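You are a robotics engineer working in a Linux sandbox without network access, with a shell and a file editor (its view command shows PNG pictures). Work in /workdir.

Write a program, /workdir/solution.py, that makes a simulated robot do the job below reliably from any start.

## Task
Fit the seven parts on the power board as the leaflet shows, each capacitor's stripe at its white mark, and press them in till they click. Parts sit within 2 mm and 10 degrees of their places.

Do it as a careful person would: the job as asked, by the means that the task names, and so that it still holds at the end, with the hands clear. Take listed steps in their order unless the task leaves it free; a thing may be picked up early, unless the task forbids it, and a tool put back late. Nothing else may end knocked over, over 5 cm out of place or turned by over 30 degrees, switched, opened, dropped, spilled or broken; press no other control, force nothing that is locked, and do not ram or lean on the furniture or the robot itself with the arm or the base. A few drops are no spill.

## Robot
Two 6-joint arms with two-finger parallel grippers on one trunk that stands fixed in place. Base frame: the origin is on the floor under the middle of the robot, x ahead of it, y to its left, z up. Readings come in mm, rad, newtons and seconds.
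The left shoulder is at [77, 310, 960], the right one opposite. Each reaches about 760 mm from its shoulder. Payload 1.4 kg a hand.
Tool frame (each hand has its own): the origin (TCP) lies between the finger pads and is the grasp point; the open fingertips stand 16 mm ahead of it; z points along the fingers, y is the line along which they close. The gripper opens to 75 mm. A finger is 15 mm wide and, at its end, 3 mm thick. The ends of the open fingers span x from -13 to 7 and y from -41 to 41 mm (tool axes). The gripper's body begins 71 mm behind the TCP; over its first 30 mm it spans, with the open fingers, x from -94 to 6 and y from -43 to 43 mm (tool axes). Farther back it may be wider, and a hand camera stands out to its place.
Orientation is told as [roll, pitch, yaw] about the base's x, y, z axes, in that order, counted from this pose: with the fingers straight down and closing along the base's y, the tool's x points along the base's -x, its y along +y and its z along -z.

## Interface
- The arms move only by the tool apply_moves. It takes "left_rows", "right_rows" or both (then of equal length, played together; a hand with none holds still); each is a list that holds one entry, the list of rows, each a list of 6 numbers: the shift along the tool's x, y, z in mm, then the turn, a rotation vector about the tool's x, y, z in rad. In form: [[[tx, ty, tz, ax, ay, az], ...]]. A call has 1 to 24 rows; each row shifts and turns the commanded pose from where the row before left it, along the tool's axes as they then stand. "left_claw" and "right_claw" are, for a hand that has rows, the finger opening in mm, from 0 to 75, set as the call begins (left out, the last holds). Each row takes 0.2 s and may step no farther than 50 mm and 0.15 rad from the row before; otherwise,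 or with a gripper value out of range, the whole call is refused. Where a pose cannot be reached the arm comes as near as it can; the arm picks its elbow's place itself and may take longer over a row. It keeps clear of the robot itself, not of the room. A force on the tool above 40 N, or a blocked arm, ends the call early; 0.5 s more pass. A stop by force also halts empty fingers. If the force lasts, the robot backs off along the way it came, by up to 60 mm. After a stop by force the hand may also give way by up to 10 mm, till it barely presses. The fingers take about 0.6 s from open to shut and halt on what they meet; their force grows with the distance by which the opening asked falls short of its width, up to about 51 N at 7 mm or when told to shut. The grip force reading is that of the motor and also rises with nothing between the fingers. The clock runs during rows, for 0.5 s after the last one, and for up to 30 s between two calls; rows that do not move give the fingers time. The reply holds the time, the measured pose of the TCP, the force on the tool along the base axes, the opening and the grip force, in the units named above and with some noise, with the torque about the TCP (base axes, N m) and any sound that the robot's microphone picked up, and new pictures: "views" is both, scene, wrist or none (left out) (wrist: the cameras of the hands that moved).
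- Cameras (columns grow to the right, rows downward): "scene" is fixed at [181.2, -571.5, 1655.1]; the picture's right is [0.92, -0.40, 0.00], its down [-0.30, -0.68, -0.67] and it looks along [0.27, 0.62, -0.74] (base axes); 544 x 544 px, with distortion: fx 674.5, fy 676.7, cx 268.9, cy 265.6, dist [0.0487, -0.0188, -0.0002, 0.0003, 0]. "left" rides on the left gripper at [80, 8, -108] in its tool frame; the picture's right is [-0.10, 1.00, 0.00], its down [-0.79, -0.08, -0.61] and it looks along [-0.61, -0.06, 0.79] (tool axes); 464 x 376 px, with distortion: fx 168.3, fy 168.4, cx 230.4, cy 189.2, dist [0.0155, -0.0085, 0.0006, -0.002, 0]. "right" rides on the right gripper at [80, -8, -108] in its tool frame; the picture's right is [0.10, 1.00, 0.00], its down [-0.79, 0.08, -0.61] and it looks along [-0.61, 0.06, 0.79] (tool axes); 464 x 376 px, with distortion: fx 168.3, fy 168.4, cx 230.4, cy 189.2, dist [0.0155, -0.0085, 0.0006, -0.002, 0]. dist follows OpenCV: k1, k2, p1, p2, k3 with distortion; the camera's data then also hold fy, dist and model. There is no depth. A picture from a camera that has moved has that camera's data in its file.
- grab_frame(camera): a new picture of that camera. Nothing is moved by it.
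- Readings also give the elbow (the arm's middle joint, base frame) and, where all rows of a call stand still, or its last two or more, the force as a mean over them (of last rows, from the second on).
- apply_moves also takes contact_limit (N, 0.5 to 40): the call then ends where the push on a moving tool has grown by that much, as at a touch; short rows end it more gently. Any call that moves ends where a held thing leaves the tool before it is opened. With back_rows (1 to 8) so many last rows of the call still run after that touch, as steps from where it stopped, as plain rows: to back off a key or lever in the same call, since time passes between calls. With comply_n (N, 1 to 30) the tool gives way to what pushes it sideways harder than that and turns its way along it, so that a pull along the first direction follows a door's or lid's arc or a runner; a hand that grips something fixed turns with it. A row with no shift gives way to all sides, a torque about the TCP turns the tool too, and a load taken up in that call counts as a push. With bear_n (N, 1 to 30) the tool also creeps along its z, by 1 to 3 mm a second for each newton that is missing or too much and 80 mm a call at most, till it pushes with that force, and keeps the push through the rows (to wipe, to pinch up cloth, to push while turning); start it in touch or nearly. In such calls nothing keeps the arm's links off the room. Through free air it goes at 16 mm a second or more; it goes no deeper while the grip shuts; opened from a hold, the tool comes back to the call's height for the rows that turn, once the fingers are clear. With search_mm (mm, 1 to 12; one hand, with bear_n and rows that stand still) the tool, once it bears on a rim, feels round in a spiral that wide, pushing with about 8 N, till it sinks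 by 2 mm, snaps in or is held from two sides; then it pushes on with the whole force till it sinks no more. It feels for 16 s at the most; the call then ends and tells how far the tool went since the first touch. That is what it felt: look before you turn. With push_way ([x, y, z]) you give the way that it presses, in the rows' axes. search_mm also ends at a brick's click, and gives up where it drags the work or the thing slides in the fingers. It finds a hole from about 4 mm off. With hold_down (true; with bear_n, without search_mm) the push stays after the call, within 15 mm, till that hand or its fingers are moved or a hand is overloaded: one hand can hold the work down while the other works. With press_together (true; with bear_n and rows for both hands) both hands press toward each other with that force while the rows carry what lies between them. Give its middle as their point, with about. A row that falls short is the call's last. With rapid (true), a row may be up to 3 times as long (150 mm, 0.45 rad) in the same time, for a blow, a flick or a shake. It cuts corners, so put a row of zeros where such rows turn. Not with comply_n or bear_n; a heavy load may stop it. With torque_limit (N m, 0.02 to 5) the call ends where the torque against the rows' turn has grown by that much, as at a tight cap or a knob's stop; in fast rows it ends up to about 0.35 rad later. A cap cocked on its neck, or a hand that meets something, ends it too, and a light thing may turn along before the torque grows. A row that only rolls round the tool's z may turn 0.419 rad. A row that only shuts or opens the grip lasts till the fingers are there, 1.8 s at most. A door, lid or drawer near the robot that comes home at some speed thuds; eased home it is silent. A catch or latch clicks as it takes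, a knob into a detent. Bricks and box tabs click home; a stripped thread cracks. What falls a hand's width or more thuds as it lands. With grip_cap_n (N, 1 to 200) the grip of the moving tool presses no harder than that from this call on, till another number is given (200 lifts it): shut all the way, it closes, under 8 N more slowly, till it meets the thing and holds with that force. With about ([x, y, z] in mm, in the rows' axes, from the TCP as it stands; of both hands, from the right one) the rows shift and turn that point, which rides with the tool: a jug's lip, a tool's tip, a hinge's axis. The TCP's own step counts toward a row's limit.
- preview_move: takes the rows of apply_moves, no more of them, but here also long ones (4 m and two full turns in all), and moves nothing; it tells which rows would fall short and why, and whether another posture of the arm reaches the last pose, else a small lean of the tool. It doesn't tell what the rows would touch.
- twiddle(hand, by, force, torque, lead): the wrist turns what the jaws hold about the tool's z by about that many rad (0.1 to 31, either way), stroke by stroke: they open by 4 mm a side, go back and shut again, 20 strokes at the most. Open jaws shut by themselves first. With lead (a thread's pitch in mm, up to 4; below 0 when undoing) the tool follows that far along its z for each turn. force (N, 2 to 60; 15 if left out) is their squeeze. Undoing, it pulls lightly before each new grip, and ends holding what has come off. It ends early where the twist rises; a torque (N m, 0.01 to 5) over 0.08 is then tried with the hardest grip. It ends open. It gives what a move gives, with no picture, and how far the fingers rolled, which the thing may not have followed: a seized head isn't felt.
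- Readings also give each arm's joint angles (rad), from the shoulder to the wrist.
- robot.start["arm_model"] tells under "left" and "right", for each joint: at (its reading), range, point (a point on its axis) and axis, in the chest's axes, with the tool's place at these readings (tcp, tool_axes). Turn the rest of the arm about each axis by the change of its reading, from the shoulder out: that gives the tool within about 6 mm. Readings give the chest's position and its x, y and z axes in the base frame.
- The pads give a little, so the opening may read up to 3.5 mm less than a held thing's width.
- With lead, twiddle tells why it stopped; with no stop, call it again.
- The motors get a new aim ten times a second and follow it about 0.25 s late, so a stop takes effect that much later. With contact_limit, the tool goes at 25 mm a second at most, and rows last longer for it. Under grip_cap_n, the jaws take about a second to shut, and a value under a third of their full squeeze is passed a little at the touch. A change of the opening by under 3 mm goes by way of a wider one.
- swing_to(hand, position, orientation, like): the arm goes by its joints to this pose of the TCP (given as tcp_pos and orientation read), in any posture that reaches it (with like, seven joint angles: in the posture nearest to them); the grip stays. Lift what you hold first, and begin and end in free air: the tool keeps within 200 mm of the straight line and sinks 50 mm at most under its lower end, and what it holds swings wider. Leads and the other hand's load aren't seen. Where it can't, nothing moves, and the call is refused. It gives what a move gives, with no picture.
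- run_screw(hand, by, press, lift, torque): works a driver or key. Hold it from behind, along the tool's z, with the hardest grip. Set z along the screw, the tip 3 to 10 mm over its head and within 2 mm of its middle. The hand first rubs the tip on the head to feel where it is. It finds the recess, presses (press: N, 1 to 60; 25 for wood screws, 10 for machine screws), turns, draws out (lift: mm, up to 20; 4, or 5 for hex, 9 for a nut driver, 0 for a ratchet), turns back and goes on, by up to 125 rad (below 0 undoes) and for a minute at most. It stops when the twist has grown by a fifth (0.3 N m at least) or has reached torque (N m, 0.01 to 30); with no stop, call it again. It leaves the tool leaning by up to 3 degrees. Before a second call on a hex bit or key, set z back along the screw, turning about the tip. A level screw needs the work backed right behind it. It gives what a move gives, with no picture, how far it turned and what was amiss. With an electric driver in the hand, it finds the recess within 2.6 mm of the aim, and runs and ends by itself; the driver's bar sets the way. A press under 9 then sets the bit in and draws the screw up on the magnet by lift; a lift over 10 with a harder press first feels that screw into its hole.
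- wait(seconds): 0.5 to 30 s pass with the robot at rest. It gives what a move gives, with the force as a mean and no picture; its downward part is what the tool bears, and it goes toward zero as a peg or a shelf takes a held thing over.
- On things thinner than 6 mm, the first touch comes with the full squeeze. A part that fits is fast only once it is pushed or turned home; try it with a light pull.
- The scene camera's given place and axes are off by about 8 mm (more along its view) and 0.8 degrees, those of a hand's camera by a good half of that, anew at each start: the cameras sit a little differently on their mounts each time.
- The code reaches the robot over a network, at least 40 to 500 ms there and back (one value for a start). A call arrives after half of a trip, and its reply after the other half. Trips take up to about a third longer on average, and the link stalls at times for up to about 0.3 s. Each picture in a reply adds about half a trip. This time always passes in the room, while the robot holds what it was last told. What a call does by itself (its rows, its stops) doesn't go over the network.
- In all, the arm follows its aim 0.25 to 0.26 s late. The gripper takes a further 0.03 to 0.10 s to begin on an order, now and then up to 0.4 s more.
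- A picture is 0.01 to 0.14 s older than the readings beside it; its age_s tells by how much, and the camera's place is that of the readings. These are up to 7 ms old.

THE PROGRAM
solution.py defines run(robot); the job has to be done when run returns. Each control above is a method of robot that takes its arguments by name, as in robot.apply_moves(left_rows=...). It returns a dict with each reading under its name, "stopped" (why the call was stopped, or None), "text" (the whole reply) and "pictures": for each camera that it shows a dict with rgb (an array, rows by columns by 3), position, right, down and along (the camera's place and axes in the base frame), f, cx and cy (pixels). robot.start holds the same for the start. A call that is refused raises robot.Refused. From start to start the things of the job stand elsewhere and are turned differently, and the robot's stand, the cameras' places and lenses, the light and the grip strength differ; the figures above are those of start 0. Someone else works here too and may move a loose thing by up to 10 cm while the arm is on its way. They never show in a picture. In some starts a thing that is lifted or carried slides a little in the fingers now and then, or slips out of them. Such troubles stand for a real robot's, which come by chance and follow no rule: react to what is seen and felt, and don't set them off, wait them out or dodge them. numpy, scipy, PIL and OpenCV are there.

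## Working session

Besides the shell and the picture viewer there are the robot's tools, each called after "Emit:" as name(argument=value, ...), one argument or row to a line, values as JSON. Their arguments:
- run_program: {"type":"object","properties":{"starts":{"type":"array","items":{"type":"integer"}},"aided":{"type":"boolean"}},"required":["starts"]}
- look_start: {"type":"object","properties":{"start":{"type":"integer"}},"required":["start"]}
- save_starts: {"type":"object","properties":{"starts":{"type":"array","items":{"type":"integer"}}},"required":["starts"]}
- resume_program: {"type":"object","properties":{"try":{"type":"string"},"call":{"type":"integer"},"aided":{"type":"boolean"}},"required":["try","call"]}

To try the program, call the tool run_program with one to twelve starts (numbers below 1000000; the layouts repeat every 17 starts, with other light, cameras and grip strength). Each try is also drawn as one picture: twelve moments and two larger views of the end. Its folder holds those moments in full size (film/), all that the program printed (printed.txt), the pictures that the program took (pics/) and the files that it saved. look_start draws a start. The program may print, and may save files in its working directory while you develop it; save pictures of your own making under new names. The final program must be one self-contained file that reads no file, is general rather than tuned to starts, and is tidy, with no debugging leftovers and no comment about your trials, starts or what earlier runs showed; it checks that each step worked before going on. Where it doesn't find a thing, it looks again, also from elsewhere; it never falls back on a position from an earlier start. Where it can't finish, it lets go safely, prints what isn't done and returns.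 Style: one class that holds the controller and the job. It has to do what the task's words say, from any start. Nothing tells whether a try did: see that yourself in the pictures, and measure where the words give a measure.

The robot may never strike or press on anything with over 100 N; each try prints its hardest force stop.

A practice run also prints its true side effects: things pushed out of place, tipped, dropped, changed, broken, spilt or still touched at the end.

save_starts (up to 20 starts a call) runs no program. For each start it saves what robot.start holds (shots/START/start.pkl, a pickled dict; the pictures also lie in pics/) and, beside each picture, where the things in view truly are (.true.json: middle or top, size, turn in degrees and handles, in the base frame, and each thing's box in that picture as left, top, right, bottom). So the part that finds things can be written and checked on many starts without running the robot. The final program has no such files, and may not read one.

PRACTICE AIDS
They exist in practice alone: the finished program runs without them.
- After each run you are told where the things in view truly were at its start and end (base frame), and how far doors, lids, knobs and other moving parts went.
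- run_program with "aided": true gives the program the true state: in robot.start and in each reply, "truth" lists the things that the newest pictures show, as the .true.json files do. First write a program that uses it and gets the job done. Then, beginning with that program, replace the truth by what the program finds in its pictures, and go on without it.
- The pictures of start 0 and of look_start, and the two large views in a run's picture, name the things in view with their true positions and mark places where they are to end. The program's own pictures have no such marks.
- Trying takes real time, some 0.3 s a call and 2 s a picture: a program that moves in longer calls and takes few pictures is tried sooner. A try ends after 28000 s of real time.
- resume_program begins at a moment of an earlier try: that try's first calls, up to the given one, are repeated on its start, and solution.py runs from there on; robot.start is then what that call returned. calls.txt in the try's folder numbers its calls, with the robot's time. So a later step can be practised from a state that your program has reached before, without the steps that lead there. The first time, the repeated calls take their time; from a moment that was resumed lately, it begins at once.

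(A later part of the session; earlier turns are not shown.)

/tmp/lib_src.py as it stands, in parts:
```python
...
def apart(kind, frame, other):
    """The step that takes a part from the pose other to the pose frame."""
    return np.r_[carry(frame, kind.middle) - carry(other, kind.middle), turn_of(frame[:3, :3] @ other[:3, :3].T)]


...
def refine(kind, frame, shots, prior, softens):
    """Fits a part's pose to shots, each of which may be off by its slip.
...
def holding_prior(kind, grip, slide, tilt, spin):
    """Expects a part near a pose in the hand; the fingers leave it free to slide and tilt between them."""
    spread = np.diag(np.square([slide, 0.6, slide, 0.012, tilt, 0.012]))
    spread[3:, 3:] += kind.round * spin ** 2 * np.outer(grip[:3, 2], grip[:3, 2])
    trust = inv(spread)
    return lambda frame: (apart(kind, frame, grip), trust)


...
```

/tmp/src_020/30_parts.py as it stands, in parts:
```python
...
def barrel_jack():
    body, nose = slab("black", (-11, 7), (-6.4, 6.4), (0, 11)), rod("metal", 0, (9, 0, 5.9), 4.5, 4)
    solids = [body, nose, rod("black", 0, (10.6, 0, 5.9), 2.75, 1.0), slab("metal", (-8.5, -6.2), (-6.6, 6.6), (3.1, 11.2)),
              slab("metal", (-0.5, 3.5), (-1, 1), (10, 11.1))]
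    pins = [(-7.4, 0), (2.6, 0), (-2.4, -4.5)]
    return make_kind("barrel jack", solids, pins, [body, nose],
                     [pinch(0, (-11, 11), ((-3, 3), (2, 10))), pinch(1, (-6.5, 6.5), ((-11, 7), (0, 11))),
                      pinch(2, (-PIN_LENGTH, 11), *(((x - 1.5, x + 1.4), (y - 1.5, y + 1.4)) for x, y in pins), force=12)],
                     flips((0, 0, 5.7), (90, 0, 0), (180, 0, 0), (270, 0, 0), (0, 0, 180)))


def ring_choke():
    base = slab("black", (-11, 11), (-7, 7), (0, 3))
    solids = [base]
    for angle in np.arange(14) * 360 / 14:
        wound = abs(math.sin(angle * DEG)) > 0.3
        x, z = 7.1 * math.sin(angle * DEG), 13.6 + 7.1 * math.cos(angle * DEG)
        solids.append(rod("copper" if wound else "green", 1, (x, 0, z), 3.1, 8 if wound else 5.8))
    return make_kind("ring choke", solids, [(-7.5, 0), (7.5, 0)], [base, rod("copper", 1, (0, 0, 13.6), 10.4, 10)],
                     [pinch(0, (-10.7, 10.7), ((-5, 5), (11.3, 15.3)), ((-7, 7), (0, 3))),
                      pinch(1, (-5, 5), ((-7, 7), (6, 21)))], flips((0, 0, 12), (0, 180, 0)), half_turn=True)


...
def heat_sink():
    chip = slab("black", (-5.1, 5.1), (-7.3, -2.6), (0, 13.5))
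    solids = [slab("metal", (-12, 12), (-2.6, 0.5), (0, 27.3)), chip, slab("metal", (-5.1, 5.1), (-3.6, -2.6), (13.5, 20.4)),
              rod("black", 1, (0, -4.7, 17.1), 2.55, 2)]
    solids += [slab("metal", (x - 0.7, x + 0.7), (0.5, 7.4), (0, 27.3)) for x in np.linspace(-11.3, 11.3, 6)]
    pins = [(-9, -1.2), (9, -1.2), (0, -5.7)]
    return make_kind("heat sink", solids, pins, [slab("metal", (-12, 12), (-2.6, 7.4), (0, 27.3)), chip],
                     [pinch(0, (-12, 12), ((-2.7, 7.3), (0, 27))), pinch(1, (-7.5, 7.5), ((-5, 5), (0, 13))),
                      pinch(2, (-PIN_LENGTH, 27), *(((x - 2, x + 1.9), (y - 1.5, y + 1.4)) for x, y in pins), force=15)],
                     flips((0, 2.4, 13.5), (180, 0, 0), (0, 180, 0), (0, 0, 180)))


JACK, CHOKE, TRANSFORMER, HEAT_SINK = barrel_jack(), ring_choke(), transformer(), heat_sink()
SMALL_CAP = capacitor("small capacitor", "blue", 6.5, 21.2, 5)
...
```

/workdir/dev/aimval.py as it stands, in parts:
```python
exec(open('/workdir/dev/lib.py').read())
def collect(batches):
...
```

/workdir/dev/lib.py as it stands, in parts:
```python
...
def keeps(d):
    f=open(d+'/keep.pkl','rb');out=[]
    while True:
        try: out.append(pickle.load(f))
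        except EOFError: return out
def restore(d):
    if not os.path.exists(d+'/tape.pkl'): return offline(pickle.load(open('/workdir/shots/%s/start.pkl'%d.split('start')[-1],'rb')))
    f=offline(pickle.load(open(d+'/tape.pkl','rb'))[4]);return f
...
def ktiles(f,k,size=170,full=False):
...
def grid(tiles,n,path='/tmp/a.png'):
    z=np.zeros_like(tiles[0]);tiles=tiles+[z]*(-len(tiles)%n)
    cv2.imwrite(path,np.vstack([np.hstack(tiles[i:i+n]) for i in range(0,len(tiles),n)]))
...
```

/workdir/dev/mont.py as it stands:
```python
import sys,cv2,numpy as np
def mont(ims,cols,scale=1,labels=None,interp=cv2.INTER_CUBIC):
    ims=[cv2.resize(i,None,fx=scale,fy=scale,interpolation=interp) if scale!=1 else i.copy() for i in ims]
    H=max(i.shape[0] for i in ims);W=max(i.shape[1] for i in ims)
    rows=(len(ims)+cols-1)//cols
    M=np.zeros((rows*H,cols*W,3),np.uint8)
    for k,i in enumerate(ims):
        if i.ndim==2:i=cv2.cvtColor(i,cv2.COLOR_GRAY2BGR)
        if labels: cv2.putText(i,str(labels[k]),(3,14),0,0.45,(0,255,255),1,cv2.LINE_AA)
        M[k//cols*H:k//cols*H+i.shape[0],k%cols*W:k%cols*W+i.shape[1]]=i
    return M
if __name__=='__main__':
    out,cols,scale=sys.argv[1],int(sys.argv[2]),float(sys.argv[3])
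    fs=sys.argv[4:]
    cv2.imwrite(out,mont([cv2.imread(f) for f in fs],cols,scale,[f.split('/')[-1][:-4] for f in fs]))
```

View /tmp/a.png

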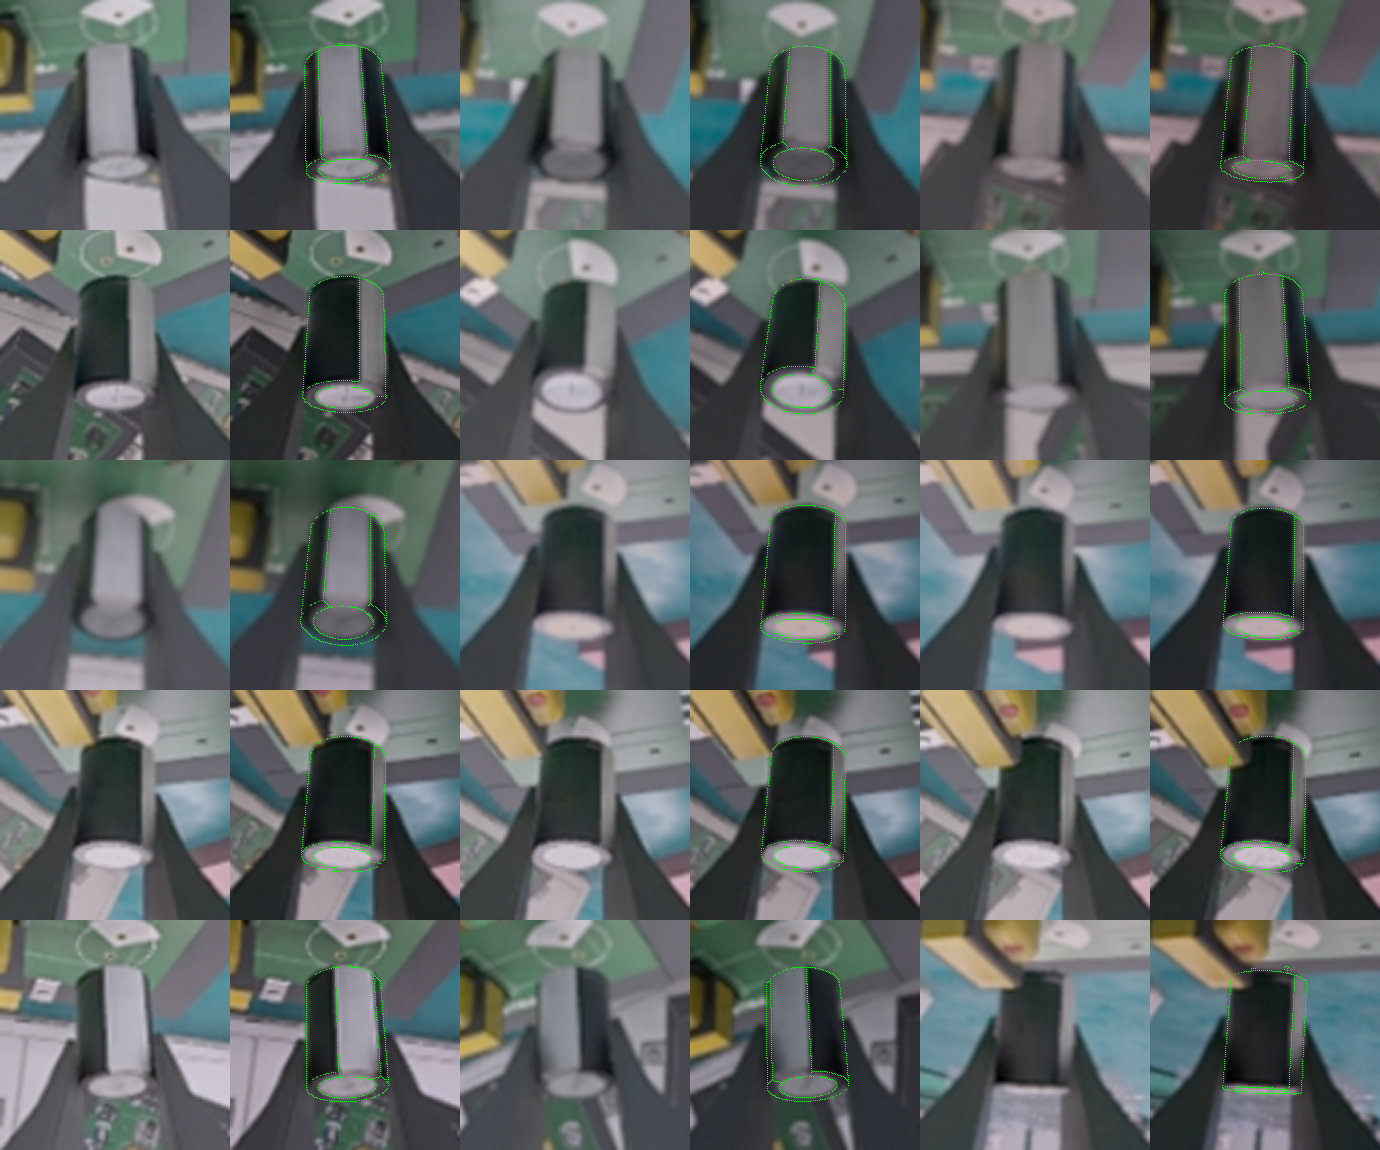

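```bash
cd /workdir; cat > /tmp/v5.py <<'E'
exec(open('/workdir/dev/lib.py').read())
D=pickle.load(open('/tmp/depth.pkl','rb'))
def test(kind,label):
    r=[]
    for a in D:
        if a.name!=kind.name: continue
        fit=refine(kind,a.true,[a.shot],holding_prior(kind,a.true,8,.02,.01),(1,.5,0,0,0,0))
        r.append((apart(kind,fit.pose,a.true)[:3]@a.ray,fit.cost,fit.miss))
    r=np.array(r);print(kind.name,label,'depth %.2f sd %.2f cost %.0f miss %.3f'%(r[:,0].mean(),r[:,0].std(),r[:,1].mean(),r[:,2].mean()))
src=open('/workdir/src/30_parts.py').read()
def variant(name,*subs):
    s=src
    for a,b in subs: assert a in s,a; s=s.replace(a,b)
    g=dict(globals());exec(s,g);test(g[name],[b for a,b in subs])
variant('CHOKE')
variant('CHOKE',('z), 3.1, 8 if','z), 2.9, 8 if'))
variant('CHOKE',('7.1 * math','6.9 * math'))
variant('CHOKE',('13.6 + 7.1','13.2 + 7.1'))
variant('CHOKE',('13.6 + 7.1','13.3 + 7.1'),('z), 3.1, 8 if','z), 3.0, 8 if'))
variant('CHOKE',('8 if wound else 5.8','7.2 if wound else 5.2'))
variant('CHOKE',('(-11, 11), (-7, 7), (0, 3)','(-10.7, 10.7), (-6.7, 6.7), (0, 3)'))
variant('HEAT_SINK')
variant('HEAT_SINK',('27.3','27.8'))
variant('HEAT_SINK',('(-12, 12), (-2.6, 0.5)','(-12.3, 12.3), (-2.6, 0.5)'),('-11.3, 11.3','-11.6, 11.6'))
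variant('HEAT_SINK',('(0.5, 7.4)','(0.5, 7.8)'))
variant('JACK')
variant('JACK',('(-6.4, 6.4), (0, 11)','(-6.25, 6.25), (0, 11)'))
variant('JACK',('(-6.4, 6.4), (0, 11)','(-6.4, 6.4), (0.3, 11)'))
variant('JACK',('(-11, 7), (-6.4','(-10.7, 7), (-6.4'))
E
OMP_NUM_THREADS=1 timeout 550 python3 /tmp/v5.py
```

```text
ring choke [] depth 2.41 sd 1.43 cost -390 miss 0.130
ring choke ['z), 2.9, 8 if'] depth 1.71 sd 1.74 cost -392 miss 0.131
ring choke ['6.9 * math'] depth 1.70 sd 1.72 cost -392 miss 0.131
ring choke ['13.2 + 7.1'] depth 1.31 sd 1.72 cost -392 miss 0.129
ring choke ['13.3 + 7.1', 'z), 3.0, 8 if'] depth 1.21 sd 1.79 cost -392 miss 0.129
ring choke ['7.2 if wound else 5.2'] depth 1.82 sd 1.27 cost -384 miss 0.141
ring choke ['(-10.7, 10.7), (-6.7, 6.7), (0, 3)'] depth 0.59 sd 1.08 cost -391 miss 0.128
heat sink [] depth -2.08 sd 2.40 cost -515 miss 0.070
heat sink ['27.8'] depth -0.73 sd 2.57 cost -515 miss 0.071
heat sink ['(-12.3, 12.3), (-2.6, 0.5)', '-11.6, 11.6'] depth -1.06 sd 2.17 cost -515 miss 0.069
heat sink ['(0.5, 7.8)'] depth -1.65 sd 2.55 cost -516 miss 0.073
barrel jack [] depth 1.20 sd 2.46 cost -323 miss 0.091
barrel jack ['(-6.25, 6.25), (0, 11)'] depth 0.72 sd 2.11 cost -322 miss 0.092
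barrel jack ['(-6.4, 6.4), (0.3, 11)'] depth 0.61 sd 2.00 cost -323 miss 0.090
barrel jack ['(-10.7, 7), (-6.4'] depth 0.51 sd 2.49 cost -323 miss 0.091
```

```bash
cd /workdir; grep -n -B3 -A6 "pop" runs/020_start1768/out.txt runs/020_start1772/out.txt | cut -d/ -f2- | cut -c1-170 | head -70; grep -c "PRESSED HOME" runs/020*/out.txt
```

```text
020_start1768/out.txt-60-242   rubbed [-0.95 -1.05  3.53  0.27  0.07 -2.01] [3.  1.5 1.3] []
020_start1768/out.txt-61-243 ~~ ['heard: snap']
020_start1768/out.txt-62-243   pressed [-1.75 -0.67 -1.09  0.32  0.25 -0.07] [2.  1.6 5.3] ['snap']
020_start1768/out.txt:63:244 ~~ ['heard: pop']
020_start1768/out.txt-64-244 sight right (np.float32(0.93443084), array([ 0.39, -0.03,  0.36,  0.  , -0.  , -0.  ]))
020_start1768/out.txt-65-244 grip right barrel jack [ 0.31  0.08 -2.68  0.01 -0.13  0.04] miss 0.05 596 -267.82 vs [ 0.1 10.7  0.5] yaw -89/-90 tilt 0/2
020_start1768/out.txt-66-244 stand barrel jack before [-0.12 -0.91  3.16  0.18 -0.26 -2.2 ] after [ 1.12 -0.94  4.9   0.13 -0.33 -2.23] True
020_start1768/out.txt-67-244 CYCLE barrel jack 1 [ 0. -0.  0.] [-0.07 -0.54  0.  ]
020_start1768/out.txt-68-244 MODE 2
020_start1768/out.txt:69:255   rubbed [-0.49 -1.05  1.83  0.17 -0.16 -1.3 ] [0.7 1.1 1.7] ['snap', 'pop']
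020_start1768/out.txt:70:257   pressed [-0.3  -1.2   0.22  0.59  0.1   0.13] [-0.4 -1.2  4.1] ['snap', 'pop']
020_start1768/out.txt-71-258 sight right (np.float32(0.9284768), array([ 0.41,  0.02,  0.14,  0.  , -0.  , -0.  ]))
020_start1768/out.txt-72-258 stand barrel jack before [ 0.5  -0.18  1.67  0.19 -0.47 -1.45] after [ 0.5  -0.18  1.67  0.19 -0.47 -1.45] True
020_start1768/out.txt-73-258 CYCLE barrel jack 2 [-0.03  0.27  0.  ] [ 0.23 -0.65  0.  ]
020_start1768/out.txt-74-258 MODE 0
020_start1768/out.txt-75-264 ~~ ['heard: snap']
020_start1768/out.txt:76:270   rubbed [ 0.25 -1.67  0.77 -0.1   0.27 -2.04] [-0.9 -2.1  2. ] ['snap', 'pop', 'snap']
020_start1768/out.txt:77:271   pressed [-0.51 -1.78  0.57  0.35  0.63 -1.29] [1.9 1.2 5.4] ['snap', 'pop', 'snap']
020_start1768/out.txt:78:274 released 31.00 18 ['snap', 'pop', 'snap']
020_start1768/out.txt-79-276 ===== ring choke 32.90
020_start1768/out.txt-80-276 PICK ring choke left 7.29 pass 21.40 22.32 [ 0.09 -0.08 -0.99]
020_start1768/out.txt-81-279 confirm ring choke [ 0.46 -0.69 -0.77 -0.09 -0.13 -0.39] miss 0.18 0.16 871 -2921.84 [0] vs [-7.1  8.7 -0.3] yaw -133/45 tilt 97/95
020_start1768/out.txt-82-281   approach left [ 0.95 -0.51  0.41  0.13  0.09 -0.  ] [ 0.  0. -3.  1.  1. -0.] [0.  0.9 0.2]
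020_start1768/out.txt-83-281 confirm ring choke [-0.01 -0.26 -0.21  0.14  0.28 -0.06] miss 0.17 0.14 1009 -3453.79 [0] vs [-7.1  8.5 -0.5] yaw -133/45 tilt 97/95
020_start1768/out.txt-84-283   approach left [-0.45 -0.    0.2  -0.03 -0.11  0.25] [ 1.  0. -1.  3. -0.  3.] [0.1 0.7 1.2]
--
020_start1768/out.txt-301-1138   rubbed [-1.64 -2.97  2.19 -0.64 -0.42 -1.83] [ 0.  -1.5  0.8] []
020_start1768/out.txt-302-1139 ~~ ['heard: snap']
020_start1768/out.txt-303-1139   pressed [-1.49 -4.36 -1.1  -0.66 -0.15  0.78] [-1.8  0.9  4.8] ['snap']
020_start1768/out.txt:304:1142 ~~ ['heard: pop']
020_start1768/out.txt:305:1142 released 41.80 18 ['snap', 'pop']
020_start1768/out.txt-306-1148   approach left [ 0.68 -0.39 -1.29  0.05  0.09 -0.11] [ 3.  4. -3. -2. -1. -2.] [0.1 1.1 0.6]
020_start1768/out.txt-307-1150   approach left [ 2.03 -0.62  0.66  0.11  0.16 -0.1 ] [ -1.   4. -12.   5.   2.  -1.] [0.2 0.6 1. ]
020_start1768/out.txt-308-1152   approach left [-0.49 -0.05 -0.95 -0.04 -0.18 -0.07] [ 2.  4. -2.  3. -0. -1.] [ 0.6 -0.6  0.7]
020_start1768/out.txt-309-1154 ~~ ['heard: snap']
020_start1768/out.txt-310-1154 PRESSED HOME heat sink left 6 [ 1.28 -0.59  0.28] [-0.4  0.3 11. ]
020_start1768/out.txt-311-1156 ===== large capacitor 96.21
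--
020_start1772/out.txt-170-567 ~~ ['heard: snap']
020_start1772/out.txt-171-567   rubbed [-1.04 -0.63 -0.93 -0.55  0.34 -0.8 ] [-1.6  2.1 -1.6] ['snap']
020_start1772/out.txt-172-569   pressed [-0.57  0.24 -2.79 -0.41  0.27 -0.25] [0.2 0.2 7.1] ['snap']
020_start1772/out.txt:173:570 ~~ ['heard: pop']
020_start1772/out.txt-174-570 sight left (np.float32(0.053757172), array([-33.17, -10.27,  69.46,  -0.06,   0.23,   0.05]))
020_start1772/out.txt-175-570 stand heat sink before [-1.04 -0.63 -0.93 -0.55  0.34 -0.8 ] after [-1.04 -0.63 -0.93 -0.55  0.34 -0.8 ] False
020_start1772/out.txt-176-570 CYCLE heat sink 1 [0. 0. 0.] [-0.63 -0.38  0.  ]
020_start1772/out.txt-177-570 MODE 2
020_start1772/out.txt-178-576 ~~ ['heard: snap']
020_start1772/out.txt:179:582 ~~ ['heard: pop']
020_start1772/out.txt:180:582   rubbed [-0.33 -0.29  0.83 -0.15  0.29 -1.03] [ 1.5 -0.5 -1.3] ['snap', 'pop', 'snap', 'pop']
020_start1772/out.txt-181-583 ~~ ['heard: snap']
020_start1772/out.txt:182:583   pressed [-1.26 -0.13 -2.73 -0.19  0.37 -0.68] [-0.6 -0.8  6.4] ['snap', 'pop', 'snap', 'pop', 'snap']
020_start1772/out.txt:183:586 ~~ ['heard: pop']
020_start1772/out.txt:184:586 released 42.50 18 ['snap', 'pop', 'snap', 'pop', 'snap', 'pop']
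020_start1772/out.txt-185-596   approach left [ 1.92 -1.2   1.24  0.24  0.04 -0.34] [-5. -1. -4.  1. -0. -2.] [-1.2  0.5  0. ]
020_start1772/out.txt-186-598   approach left [ 0.14  0.94  0.52 -0.32 -0.08  0.14] [-1.  2. -5. 10.  1.  4.] [ 0.5  0.1 -0.1]
020_start1772/out.txt-187-600 ~~ ['heard: snap']
020_start1772/out.txt-188-600 PRESSED HOME heat sink left 6 [-0.76 -0.9   0.4 ] [0.6 0.5 9.4]
020_start1772/out.txt-189-602 ===== large capacitor 35.85
020_start1772/out.txt-190-602 PICK large capacitor right 2.70 seat 22.00 76.08 [ 0.23 -0.13 -0.96]
runs/020_start1768/out.txt:1
runs/020_start1769/out.txt:1
runs/020_start1770/out.txt:1
runs/020_start1771/out.txt:0
runs/020_start1772/out.txt:1
runs/020_start1775/out.txt:0
runs/020_start1776/out.txt:9
runs/020_start1777/out.txt:0
runs/020_start1779/out.txt:1
runs/020_start1781/out.txt:0
runs/020_start1782/out.txt:0
runs/020_start1783/out.txt:0
```

```bash
cd /workdir; awk '/===== barrel/{p=1} /===== ring/{p=0} p' runs/020_start1775/out.txt | grep -v "approach\|MODE\|sight" | cut -c1-230 | head -90
```

```text
173 ===== barrel jack 26.96
173 PICK barrel jack right 11.08 pass 22.00 26.64 [ 0.02 -0.02 -1.  ]
189 confirm barrel jack [ 3.34 -7.65 -2.31  0.97 -0.39  1.36] miss 0.09 0.24 137 245.56 [0, 38, 62] vs [106.5 -31.1  -2. ] yaw 11/13 tilt 178/180
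191 !!! the barrel jack isn't where it was
201 spot [473.27 -94.47 772.  ] []
248 spot [ 674. -414.  772.] []
248 spot [ 630. -444.  772.] [('barrel jack', -729, np.float64(0.2), 1888), ('barrel jack', -634, np.float64(0.22), 1864), ('barrel jack', -600, np.float64(0.24), 1775)]
248 spot [ 640. -424.  772.] []
248 NAMED barrel jack vs [ 255.6 -384.    26.8] yaw 131/13 tilt 59/180 [0, 95, 129]
248 PICK barrel jack right 11.45 pass 13.00 34.09 [ 0.42 -0.6  -0.68]
252 confirm barrel jack [-4.55  9.41  6.51 -3.04  5.78  8.64] miss 0.21 0.26 532 -1437.94 [0, 88, 146] vs [ 250.6 -374.8   33.3] yaw 130/13 tilt 59/180
256 confirm barrel jack [-8.   13.43  4.28 -0.71 -1.09  1.48] miss 0.20 0.26 678 -2032.02 [0, 88, 146] vs [ 242.6 -361.4   37.6] yaw 132/13 tilt 58/180
261 closing right 0.70 13.00
263 closed right 0.70 13.00 0.20 [-0.4  0.4  0.2]
266 !!! the right hand's fingers missed the barrel jack
274 spot [ 613.76 -434.22  784.  ] []
284 block right 1.73 [ 424.25 -142.74  760.  ] -80.00
312 block right 1.62 [ 426.22 -142.39  760.  ] -80.00
312   again [('barrel jack', -111, np.float64(0.4)), ('barrel jack', -62, np.float64(0.31))] [[-2.0, -1.0, -2.0], [5.0, 1.0, 2.0]]
312 spot [282. 156. 772.] [('barrel jack', -111, np.float64(0.4), 357), ('barrel jack', -109, np.float64(0.38), 357), ('barrel jack', -107, np.float64(0.38), 297), ('barrel jack', -104, np.float64(0.43), 327), ('barrel jack', -102
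312   again [('barrel jack', -52, np.float64(0.28)), ('barrel jack', -4, np.float64(0.12))] [[0.0, 0.0, 0.0]]
312 spot [256. 218. 772.] [('barrel jack', -52, np.float64(0.28), 143), ('barrel jack', -50, np.float64(0.27), 149), ('barrel jack', -49, np.float64(0.27), 163), ('barrel jack', -48, np.float64(0.29), 147), ('barrel jack', -48, np
312 spot [372. -70. 772.] [('barrel jack', -1793, np.float64(0.1), 3423), ('barrel jack', -1785, np.float64(0.09), 3381), ('barrel jack', -1637, np.float64(0.14), 3394), ('barrel jack', -1386, np.float64(0.16), 3419), ('barrel jac
312 NAMED barrel jack vs [ 6.   1.3 -4.6] yaw 14/13 tilt 1/180 [0, 7, 156]
312 PICK barrel jack left 3.43 seat 13.00 54.38 [ 0.   -0.02 -1.  ]
326 confirm barrel jack [ 0.53 -0.2   0.4   0.33 -0.21 -0.16] miss 0.07 0.04 581 -780.41 [0, 4, 161] vs [ 6.5  1.1 -4.2] yaw 14/13 tilt 1/180
330 confirm barrel jack [ 0.32 -0.52 -1.15  0.16 -0.03  0.18] miss 0.07 0.03 675 -935.78 [0, 4, 161] vs [ 6.9  0.6 -5.4] yaw 14/13 tilt 1/180
334 closing left 12.90 13.00
336 closed left 12.20 13.00 44.80 [ 0.6 -0.2  2.6]
352 inspect barrel jack [-0.48 -0.08 -0.11  0.1  -2.6  -0.36] sd [0.44 0.26 0.66 0.64 1.18 0.59] miss 0.23 1478 [-1857, -1695, -1601, -1424] [0, 161] [ 2.14 -0.73 -1.38] vs [ 7.5 -5.7  0.4] yaw -126/-122 tilt 74/109
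370 inspect barrel jack [ 0.04 -0.14 -0.17 -0.29  5.1   0.29] sd [0.47 0.34 0.67 0.58 0.66 0.6 ] miss 0.15 1594 [-1831, -1732, -1649, -1553] [0, 99] [ 0.64  0.79 -0.1 ] vs [ 5.8 -4.  -3.5] yaw 76/77 tilt 59/123
393 inspect barrel jack [ 0.46  0.25 -0.13  0.19 -0.45 -0.04] sd [0.53 0.38 0.67 0.68 1.48 0.67] miss 0.07 814 [-540, -443, -291, -153] [0, 97] [ 0.97  1.48 -2.09] vs [ 5.2 -6.1  0.3] yaw 179/177 tilt 76/104
402 inspect barrel jack [-0.02  0.04 -0.08  0.04  0.52  0.32] sd [0.52 0.37 0.67 0.68 1.45 0.63] miss 0.16 1302 [-1233, -1131, -965, -880] [0, 102] [-1.45  0.62 -1.37] vs [ 4.9 -6.9  0.3] yaw 179/177 tilt 76/104
402 PLAN barrel jack left 5.88 seat 121.93209294813553
411 grip left barrel jack [-0.24 -0.2  -0.25 -0.03  0.05  0.  ] miss 0.04 554 -307.14 vs [ 6.9 -0.9 -4.7] yaw -90/-90 tilt 0/178
411 CYCLE barrel jack 0 [0. 0. 0.] [0. 0. 0.]
421   rubbed [-0.18 -2.6  -0.55 -0.61  0.11 -3.89] [ 0.3  0.6 -0.3] []
422   pressed [-0.64 -1.77 -1.65 -0.48  0.08 -0.09] [-1.7  0.2  4.9] []
423 stand barrel jack before [-0.92 -2.03 -0.46 -0.3   0.11 -3.76] after [-0.92 -2.03 -0.46 -0.3   0.11 -3.76] True
423 CYCLE barrel jack 1 [-0. -0.  0.] [-0.55 -1.22  0.  ]
432   rubbed [-1.86 -3.57 -0.35 -0.78  0.12 -3.9 ] [-1.3  0.9 -0.2] []
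434   pressed [-1.42 -2.27 -1.61 -0.36  0.07  0.02] [-1.2  1.7  4.2] []
435 stand barrel jack before [-1.3  -1.07 -0.42 -0.13  0.06 -3.7 ] after [-1.3  -1.07 -0.42 -0.13  0.06 -3.7 ] True
435 CYCLE barrel jack 2 [ 0.34 -0.14  0.  ] [-1.33 -1.86  0.  ]
447   rubbed [-0.16 -3.13 -0.4  -0.56  0.21 -2.16] [0.  0.4 0.1] []
448   pressed [-1.1  -2.01 -1.6  -0.53  0.21  0.01] [-1.6  0.3  5.7] []
450 stand barrel jack before [ 0.58 -0.83 -0.28 -0.4   0.21 -2.16] after [ 0.58 -0.83 -0.28 -0.4   0.21 -2.16] True
450 CYCLE barrel jack 3 [ 0.24 -0.12  0.  ] [-0.98 -2.36  0.  ]
459   rubbed [ 0.24 -1.18 -0.15 -0.35 -0.19 -3.7 ] [ 2.5 -1.9  1.3] []
460   pressed [ 0.01 -0.8  -1.38 -0.23 -0.06 -0.11] [-2.2 -0.1  4.5] []
461 stand barrel jack before [ 0.25  1.75 -0.52 -0.04 -0.05 -3.59] after [ 0.25  1.75 -0.52 -0.04 -0.05 -3.59] True
461 CYCLE barrel jack 4 [0.3  0.61 0.  ] [-0.83 -1.31  0.  ]
474   rubbed [-0.16 -3.36 -0.26 -0.77  0.06 -2.07] [-1.7  2.   0.2] []
475   pressed [-0.3  -2.49 -1.49 -0.63 -0.06  0.08] [-2.3  0.1  6.1] []
476 stand barrel jack before [-0.19 -1.81 -0.27 -0.54  0.06 -1.94] after [-0.19 -1.81 -0.27 -0.54  0.06 -1.94] True
476 CYCLE barrel jack 5 [-0.59 -1.59  0.  ] [-0.95 -2.4   0.  ]
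485   rubbed [ 0.19 -1.06 -0.47 -0.56 -0.01 -3.73] [ 1.3 -0.4 -0.4] []
487   pressed [ 0.25 -0.79 -1.69 -0.34 -0.05 -0.17] [-1.4  1.1  5.6] []
488 stand barrel jack before [ 0.61  1.65 -0.53 -0.28  0.07 -3.52] after [ 0.61  1.65 -0.53 -0.28  0.07 -3.52] True
488 CYCLE barrel jack 6 [-0.28 -0.26  0.  ] [-0.58 -1.41  0.  ]
497   rubbed [ 1.63 -0.86  0.09 -0.29 -0.29 -3.97] [ 1.9 -3.   0.1] []
498   pressed [ 0.25  0.13 -1.27 -0.1   0.06  0.27] [-1.4  0.6  4.6] []
500 stand barrel jack before [ 1.03  1.24 -0.49  0.04 -0.12 -3.77] after [ 1.03  1.24 -0.49  0.04 -0.12 -3.77] True
500 CYCLE barrel jack 7 [1.84 0.06 0.  ] [ 0.04 -0.66  0.  ]
509   rubbed [-0.3  -1.98 -0.65 -0.44  0.29 -3.71] [ 1.1 -0.3  0.9] []
510   pressed [-1.05 -0.93 -1.66 -0.34  0.32 -0.11] [-2.  -0.7  3.9] []
512 stand barrel jack before [-1.2  -0.7  -0.37 -0.36  0.3  -3.52] after [-1.2  -0.7  -0.37 -0.36  0.3  -3.52] True
514 !!! the barrel jack doesn't go into its holes
525 inspect barrel jack [   1.59    0.02   -1.38 -179.79   -1.17   -3.14] sd [0.77 0.29 1.13 0.62 0.89 0.63] miss 0.35 1545 [-1500, -1489, -1336, -1512, -1241, -1262, -991] [0, 11] [-3.23  0.6   0.96] vs [ 6.5 -0.6  1.8] yaw -119/
543 inspect barrel jack [-1.    0.05  0.38 -0.11  5.01 -0.98] sd [0.79 0.27 1.13 0.63 0.8  0.61] miss 0.16 1512 [-1431, -1552, -1501, -1436, -1162, -1260] [0, 115] [ 0.8   2.24 -0.24] vs [6.2 0.7 0.2] yaw 77/77 tilt 122/123
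558 inspect barrel jack [  -1.64   -0.54    5.5    -1.78    0.46 -179.61] sd [0.76 0.22 1.01 0.63 1.2  0.54] miss 0.36 2008 [-2376, -2453, -2444, -2307, -1932, -3075] [0] [ 0.18 -5.12  1.21] vs [ 8.2 -5.4 -0.2] yaw 163/-16 tilt 10
558 PLAN barrel jack left 10.61 ('pass', np.float64(22.0), np.float64(16.782943725152283), array([3.6])) 39.82878874431127
561 grip left barrel jack [ 0.11  0.01  0.47 -0.21  0.11  0.38] miss 0.16 532 -721.22 vs [ 9.4 -5.5 -0.3] yaw -179/2 tilt 114/114
566 offered barrel jack [-2.59 -0.19  0.29  0.03  0.26 -0.07] lined [-7.78  0.6   3.08] sd [0.57 1.89 0.73] miss 0.13 351 -132.45
570 offered barrel jack [-1.77 -0.13 -0.87  0.21  0.78 -0.26] lined [-8.03  0.54  3.05] sd [0.49 1.89 0.65] miss 0.14 668 -139.59
578 closing right 0.00 22
579 closed right 0.00 22 19.80 [ 1.1 -0.5 -0.5]
582 !!! the right hand's fingers missed the barrel jack
593 inspect barrel jack [ 2.49  0.44 -1.19 -0.47 -1.91 -0.39] sd [0.69 0.25 0.87 0.62 1.16 0.6 ] miss 0.27 1363 [-1462, -1169, -1112] [0] [ 6.79 -2.36 -2.67] vs [ 6.  -4.5 -1.1] yaw 55/-122 tilt 107/108
593 PLAN barrel jack left 10.26 ('pass', np.float64(22.0), np.float64(15.024871130596427), array([3.19])) 61.27732362804895
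596 grip left barrel jack [ 0.45  0.06 -0.24  0.04 -0.78 -0.04] miss 0.07 554 -728.03 vs [ 6.8 -4.1 -0.3] yaw 178/-6 tilt 94/96
601 offered barrel jack [-3.12 -3.07 -3.71  0.02 -0.12 -0.15] lined [2.85 4.6  6.4 ] sd [0.39 1.77 1.3 ] miss 0.23 138 -33.61
605 offered barrel jack [-3.   -3.89 -3.94 -0.03 -0.09 -0.51] lined [3.3  4.24 6.56] sd [0.3  1.73 1.12] miss 0.36 364 -201.11
611 closing right 0.00 22
612 closed right 0.00 22 6.10 [-1.1 -0.6  0.7]
615 !!! the right hand's fingers missed the barrel jack
630 inspect barrel jack [ 1.63 -0.1  -1.83 -0.11 -0.09  0.18] sd [0.63 0.24 0.95 0.62 1.23 0.6 ] miss 0.25 1317 [-1504, -1234, -1141] [0] [ 6.61 -2.05 -2.34] vs [ 7.4 -1.3 -1.6] yaw 54/-121 tilt 106/108
630 PLAN barrel jack left 9.82 ('pass', np.float64(22.0), np.float64(15.024871130596427), array([2.53])) 99.56931436586612
635 grip left barrel jack [-0.13 -0.23 -0.67 -0.17 -0.57  0.27] miss 0.08 586 -731.27 vs [ 4.7 -1.7  0.7] yaw 175/-8 tilt 101/100
641 offered barrel jack [ 0.28  0.96  1.14 -0.11  0.06 -0.05] lined [-1.96  2.03  2.89] sd [0.62 1.74 1.23] miss 0.09 270 -2.10
```

```bash
cd /workdir; cat > /tmp/v1.py <<'E'
exec(open('/workdir/dev/lib.py').read())
tiles=[]
d='runs/020_start1775'
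f=restore(d);K=[k for k in keeps(d) if k[0]=='inspect' and k[8]=='barrel jack']
for k in K[:12]:
    t=ktiles(f,k,190,True);tiles+=t[1:2]+t[3:]
grid(tiles,8)
E
python3 /tmp/v1.py; grep -h " inspect " runs/020*/out.txt | sed -E 's/.* inspect ([a-z ]+) \[.* miss ([0-9.]+) .*/\1 \2/' | awk '{k=$1" "($2~/[a-z]/?$2:""); v[k]=v[k]" "$NF} END{for(k in v)print k":"v[k]}'
```

```text
ring choke: 0.25 0.19 0.18 0.19 0.25 0.22 0.20 0.28 0.21 0.27 0.19 0.20 0.14 0.19 0.34 0.25 0.17 0.17
large capacitor: 0.08 0.07 0.17 0.09 0.09 0.10 0.13 0.11 0.14 0.19
barrel jack: 0.08 0.10 0.12 0.23 0.15 0.07 0.16 0.35 0.16 0.36 0.27 0.25 0.07 0.08 0.03 0.10 0.08 0.04 0.08 0.06 0.05 0.15 0.06 0.08 0.12 0.06 0.20 0.13 0.13 0.12
transformer : 0.14 0.16 0.15 0.10
heat sink: 0.34 0.14 0.15 0.09 0.07 0.29 0.12 0.11 0.31 0.06 0.10 0.04 0.11 0.15 0.39 0.13 0.08 0.10 0.11 0.30 0.21 0.06 0.14 0.08 0.08 0.14 0.15
small capacitor: 0.08 0.14 0.12 0.21 0.10 0.13 0.09 0.09 0.20 0.12 0.10 0.10 0.30 0.11 0.10 0.11 0.33 0.21 0.17 0.20 0.08 0.20 0.17 0.17 0.08 0.10 0.14 0.11 0.11 0.09 0.13 0.18 0.15 0.17 0.11 0.08 0.09 0.09 0.12 0.08 0.07
```

View /tmp/a.png

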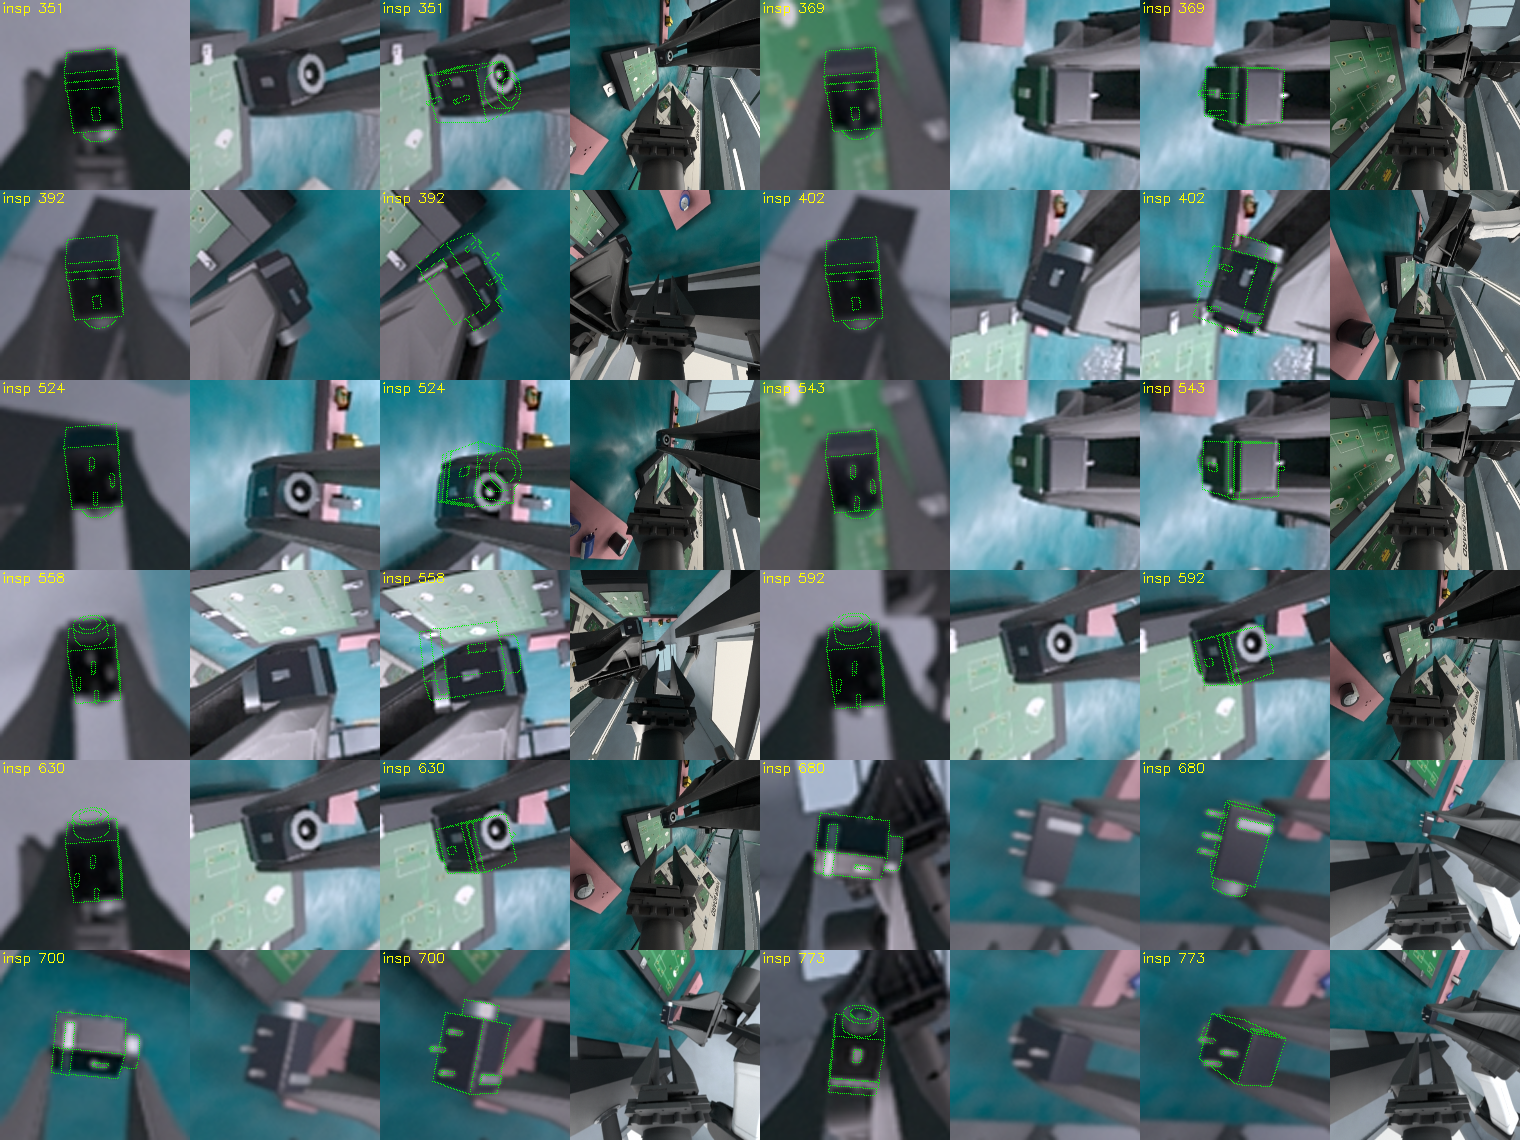

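```bash
cd /workdir; awk '/===== heat/{p=1} /===== large/{p=0} p' runs/020_start1768/out.txt | grep -v "approach\|MODE\|sight\|closing" | sed 's/np.float64//g; s/ sd \[[^]]*\]//' | cut -c1-215 | head -62
```

```text
601 ===== heat sink 48.59
601 PICK heat sink right 13.18 pass 15.00 25.49 [-0.02 -0.01 -1.  ]
610 confirm heat sink [ 3.64  0.12 -0.33  0.09 -0.62  0.53] miss 0.06 0.06 309 373.93 [0, 12, 13, 25, 51] vs [ -67.7 -309.4   19.8] yaw 31/-111 tilt 89/108
621 block right 1.54 [ 434.05 -130.06  760.  ] -84.00
647 block right 1.68 [ 434.05 -130.06  760.  ] -84.00
647 spot [ 454. -128.  784.] [('large capacitor', -8868, (0.13), 6695), ('large capacitor', -7452, (0.25), 6669), ('large capacitor', -7049, (0.25), 6739), ('large capacitor', -6962, (0.26), 6760), ('large capacitor
647 NAMED large capacitor vs [ 4.7 10.  -1.5] yaw -175/-176 tilt 0/0 [0]
647 spot [ 462. -162.  772.] []
647 spot [ 484. -160.  772.] []
721 spot [520. 244. 772.] [('heat sink', -61, (0.26), 457), ('heat sink', -57, (0.27), 446), ('heat sink', -51, (0.34), 365), ('heat sink', -48, (0.35), 364), ('heat sink', -44, (0.28), 382)]
721 NAMED heat sink vs [-5.5 46.9 -0.1] yaw 101/-111 tilt 89/108 [0, 3, 9, 12, 16]
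721 !!! the heat sink isn't where it was
739 block left 1.46 [437.   269.36 760.  ] -69.00
753 block left 1.56 [437.   269.36 760.  ] -69.00
753 spot [514. 238. 772.] [('heat sink', -3977, (0.17), 5293), ('heat sink', -3833, (0.22), 5201), ('heat sink', -2700, (0.38), 5263), ('heat sink', -2348, (0.44), 5279)]
753 NAMED heat sink vs [-12.   15.4  -1.4] yaw 70/-111 tilt 72/108 [0, 144]
753 !!! no hand gets at the heat sink
753 PICK heat sink left 8.59 pass 24.00 28.12 [ 0.28 -0.13 -0.95]
758 confirm heat sink [ 0.66  0.17 -0.81  1.32 -0.67  0.11] miss 0.14 0.18 1055 -2478.18 [0, 148] vs [-11.4  15.6  -2.3] yaw 70/-111 tilt 72/108
762 confirm heat sink [-0.5   0.11 -0.47  0.46 -0.34  0.13] miss 0.12 0.14 1254 -2822.52 [0, 148] vs [-11.9  15.7  -2.7] yaw 70/-111 tilt 72/108
770 closed left 22.80 24 48.00 [-0.4  0.7  0.4]
785 inspect heat sink [ 0.38  0.07  0.66 -0.59 -0.48  0.78] miss 0.34 3536 [-2010, -1163, -1652, -1064, -1864] [0, 145] [ 0.08  0.96 -0.9 ] vs [ 1.6  8.4 -4.6] yaw 1/179 tilt 23/156
803 inspect heat sink [ -1.13  -0.01  -1.02   1.15   0.92 179.55] miss 0.14 3129 [-1906, -608, -798, -2137, -526] [0, 230] [-0.19 -1.23 -0.24] vs [-3.6 10.3 -0.2] yaw -11/-12 tilt 33/32
817 inspect heat sink [-0.43 -0.29  1.18 -1.82  0.3  -0.21] miss 0.15 2406 [-1269, -893, -872, -874, -838] [0] [ 0.26 -0.12 -1.17] vs [-0.7  5.7  1. ] yaw -102/-105 tilt 103/103
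817 PLAN heat sink left 10.96 ('pass', (24.0), (19.8121708727814), array([4.67])) 22.908904031361015
822 grip left heat sink [-0.31  0.3  -0.33  0.1   0.1   0.02] miss 0.04 1070 -559.78 vs [-0.7  9.7 -0.1] yaw -16/-17 tilt 26/26
826 offered heat sink [-0.61  0.08  0.44  0.13  0.11  0.43] lined [ 1.36  0.85 -0.48] miss 0.04 817 -386.23
830 offered heat sink [-0.33 -0.15  1.13  0.16  0.15  0.4 ] lined [ 1.38  1.22 -0.46] miss 0.04 1800 -698.17
842 closed right 25.80 24 47.80 [ 0.1 -1.   0. ]
845 !!! the right hand's fingers missed the heat sink
863 inspect heat sink [ 1.45  0.03  0.14  1.33 -0.13  0.29] miss 0.09 3401 [-3231, -2845, -2239, -2435] [0] [ 0.58  0.46 -2.71] vs [1.3 4.4 1.5] yaw 172/170 tilt 154/154
863 PLAN heat sink left 10.32 ('pass', (24.0), (22.490888413640004), array([3.92])) 24.66095091399694
871 grip left heat sink [-0.6  -0.07 -1.08 -0.05 -0.05  0.05] miss 0.05 1080 -507.58 vs [-0.9 10.5  0.1] yaw 5/4 tilt 54/54
877 offered heat sink [-0.    0.19  0.2   0.    0.13  0.13] lined [ 0.65  0.81 -0.23] miss 0.06 821 -404.11
881 offered heat sink [-0.19 -0.08  0.55  0.01  0.26  0.38] lined [ 0.46  0.96 -0.11] miss 0.05 1841 -762.31
891 closed right 25.60 24 50.40 [ 0.7 -0.3  1.2]
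894 !!! the right hand's fingers missed the heat sink
913 inspect heat sink [ 1.18  0.08  0.04  0.17 -0.07 -0.06] miss 0.07 3461 [-3478, -2613, -2359, -2320] [0] [ 0.27  0.26 -2.15] vs [1.7 5.  0.6] yaw 172/170 tilt 154/154
913 PLAN heat sink left 11.50 lay 37.38902771509598
943 spot [314.   8. 772.] [('heat sink', -3422, (0.15), 4169), ('heat sink', -2931, (0.31), 3866), ('heat sink', -2249, (0.52), 3677), ('heat sink', -2024, (0.5), 3925), ('heat sink', -1772, (0.57), 4205)]
943 NAMED heat sink vs [-3.1 10.4 -1.2] yaw -0/178 tilt 72/108 [0]
943 PICK heat sink right 8.26 pass 24.00 36.08 [ 0.   -0.05 -1.  ]
956 confirm heat sink [  3.7    2.14   0.3   -0.08 -10.6    3.24] miss 0.31 0.22 1327 -6286.77 [0] vs [ 0.7 12.6 -0.9] yaw 3/178 tilt 72/108
957 !!! it isn't clear how the heat sink lies
975 spot [315.63   9.19 772.  ] [('heat sink', -3367, (0.11), 3852), ('heat sink', -3073, (0.19), 3853), ('heat sink', -2220, (0.34), 3814), ('heat sink', -2117, (0.39), 3427), ('heat sink', -2003, (0.39), 3693)]
975 NAMED heat sink vs [-2.7 10.7 -1.2] yaw -0/178 tilt 72/108 [0]
975 PICK heat sink left 8.14 pass 24.00 46.49 [-0.02 -0.31 -0.95]
980 confirm heat sink [ 0.67 -0.34  1.09  0.67 -1.17  0.39] miss 0.08 0.06 1063 -2988.80 [0] vs [-2.  10.4 -0.1] yaw -0/178 tilt 72/108
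984 confirm heat sink [-0.21 -0.13 -0.23  0.08  0.07  0.03] miss 0.08 0.04 1218 -2974.49 [0] vs [-2.2 10.3 -0.4] yaw -0/178 tilt 73/108
994 closed left 23.30 24 49.20 [-0.3  0.8  0.3]
1009 inspect heat sink [ 0.09 -0.03  1.08  0.1   7.16 -0.38] miss 0.29 3553 [-1443, -986, -1180, -859] [0] [-2.27 -1.09  1.21] vs [ 1.3 10.7 -2.7] yaw -13/165 tilt 48/137
1009 PLAN heat sink left 5.82 ('pass', (24.0), (40.427626628942605), array([1.53])) 57.99272045588034
1013 grip left heat sink [ 0.02 -0.08 -0.06  0.03  0.32  0.17] miss 0.11 1100 -953.42 vs [-1.3  9.3 -2.6] yaw 18/-163 tilt 41/147
1018 offered heat sink [ 0.48  1.77  0.37 -0.41 -0.04 -0.8 ] lined [-1.45  6.65 -1.24] miss 0.38 833 -413.65
1022 offered heat sink [ 2.01  1.99 -1.71 -0.37  0.14 -0.99] lined [-0.73  6.6  -1.37] miss 0.30 1771 -824.66
1032 closed right 23.40 24 47.20 [ 0.3 -1.5  0.3]
1050 inspect heat sink [-0.41  0.01 -0.08  0.88  2.69  0.34] miss 0.12 4524 [-3924, -2398, -3905, -2444] [0, 18] [0.88 0.36 0.02] vs [ 0.5 10.1 -0.9] yaw 18/-162 tilt 48/137
1068 inspect heat sink [   2.21    0.07    0.45 -168.14    0.09   63.37] miss 0.11 3649 [-1622, -1895, -1228, -1567, -1252] [0] [-4.31 -0.5  -0.96] vs [0.7 6.6 0.4] yaw 20/19 tilt 97/98
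1068 PLAN heat sink right 8.32 ('pass', (24.0), (31.32921197972754), array([1.6])) 60.526257392895936
1071 grip right heat sink [-0.2  -0.04  0.38  0.24  0.2  -0.53] miss 0.16 1262 -1385.89 vs [1.6 6.7 0.2] yaw 9/7 tilt 87/87
1077 offered heat sink [-0.3   0.23  1.67  0.11  0.2  -0.09] lined [ 1.11  0.35 -4.41] miss 0.10 1005 -389.77
1081 offered heat sink [-0.39  0.52  2.97  0.37  0.2  -0.55] lined [ 1.03  0.37 -4.34] miss 0.12 2201 -786.36
```

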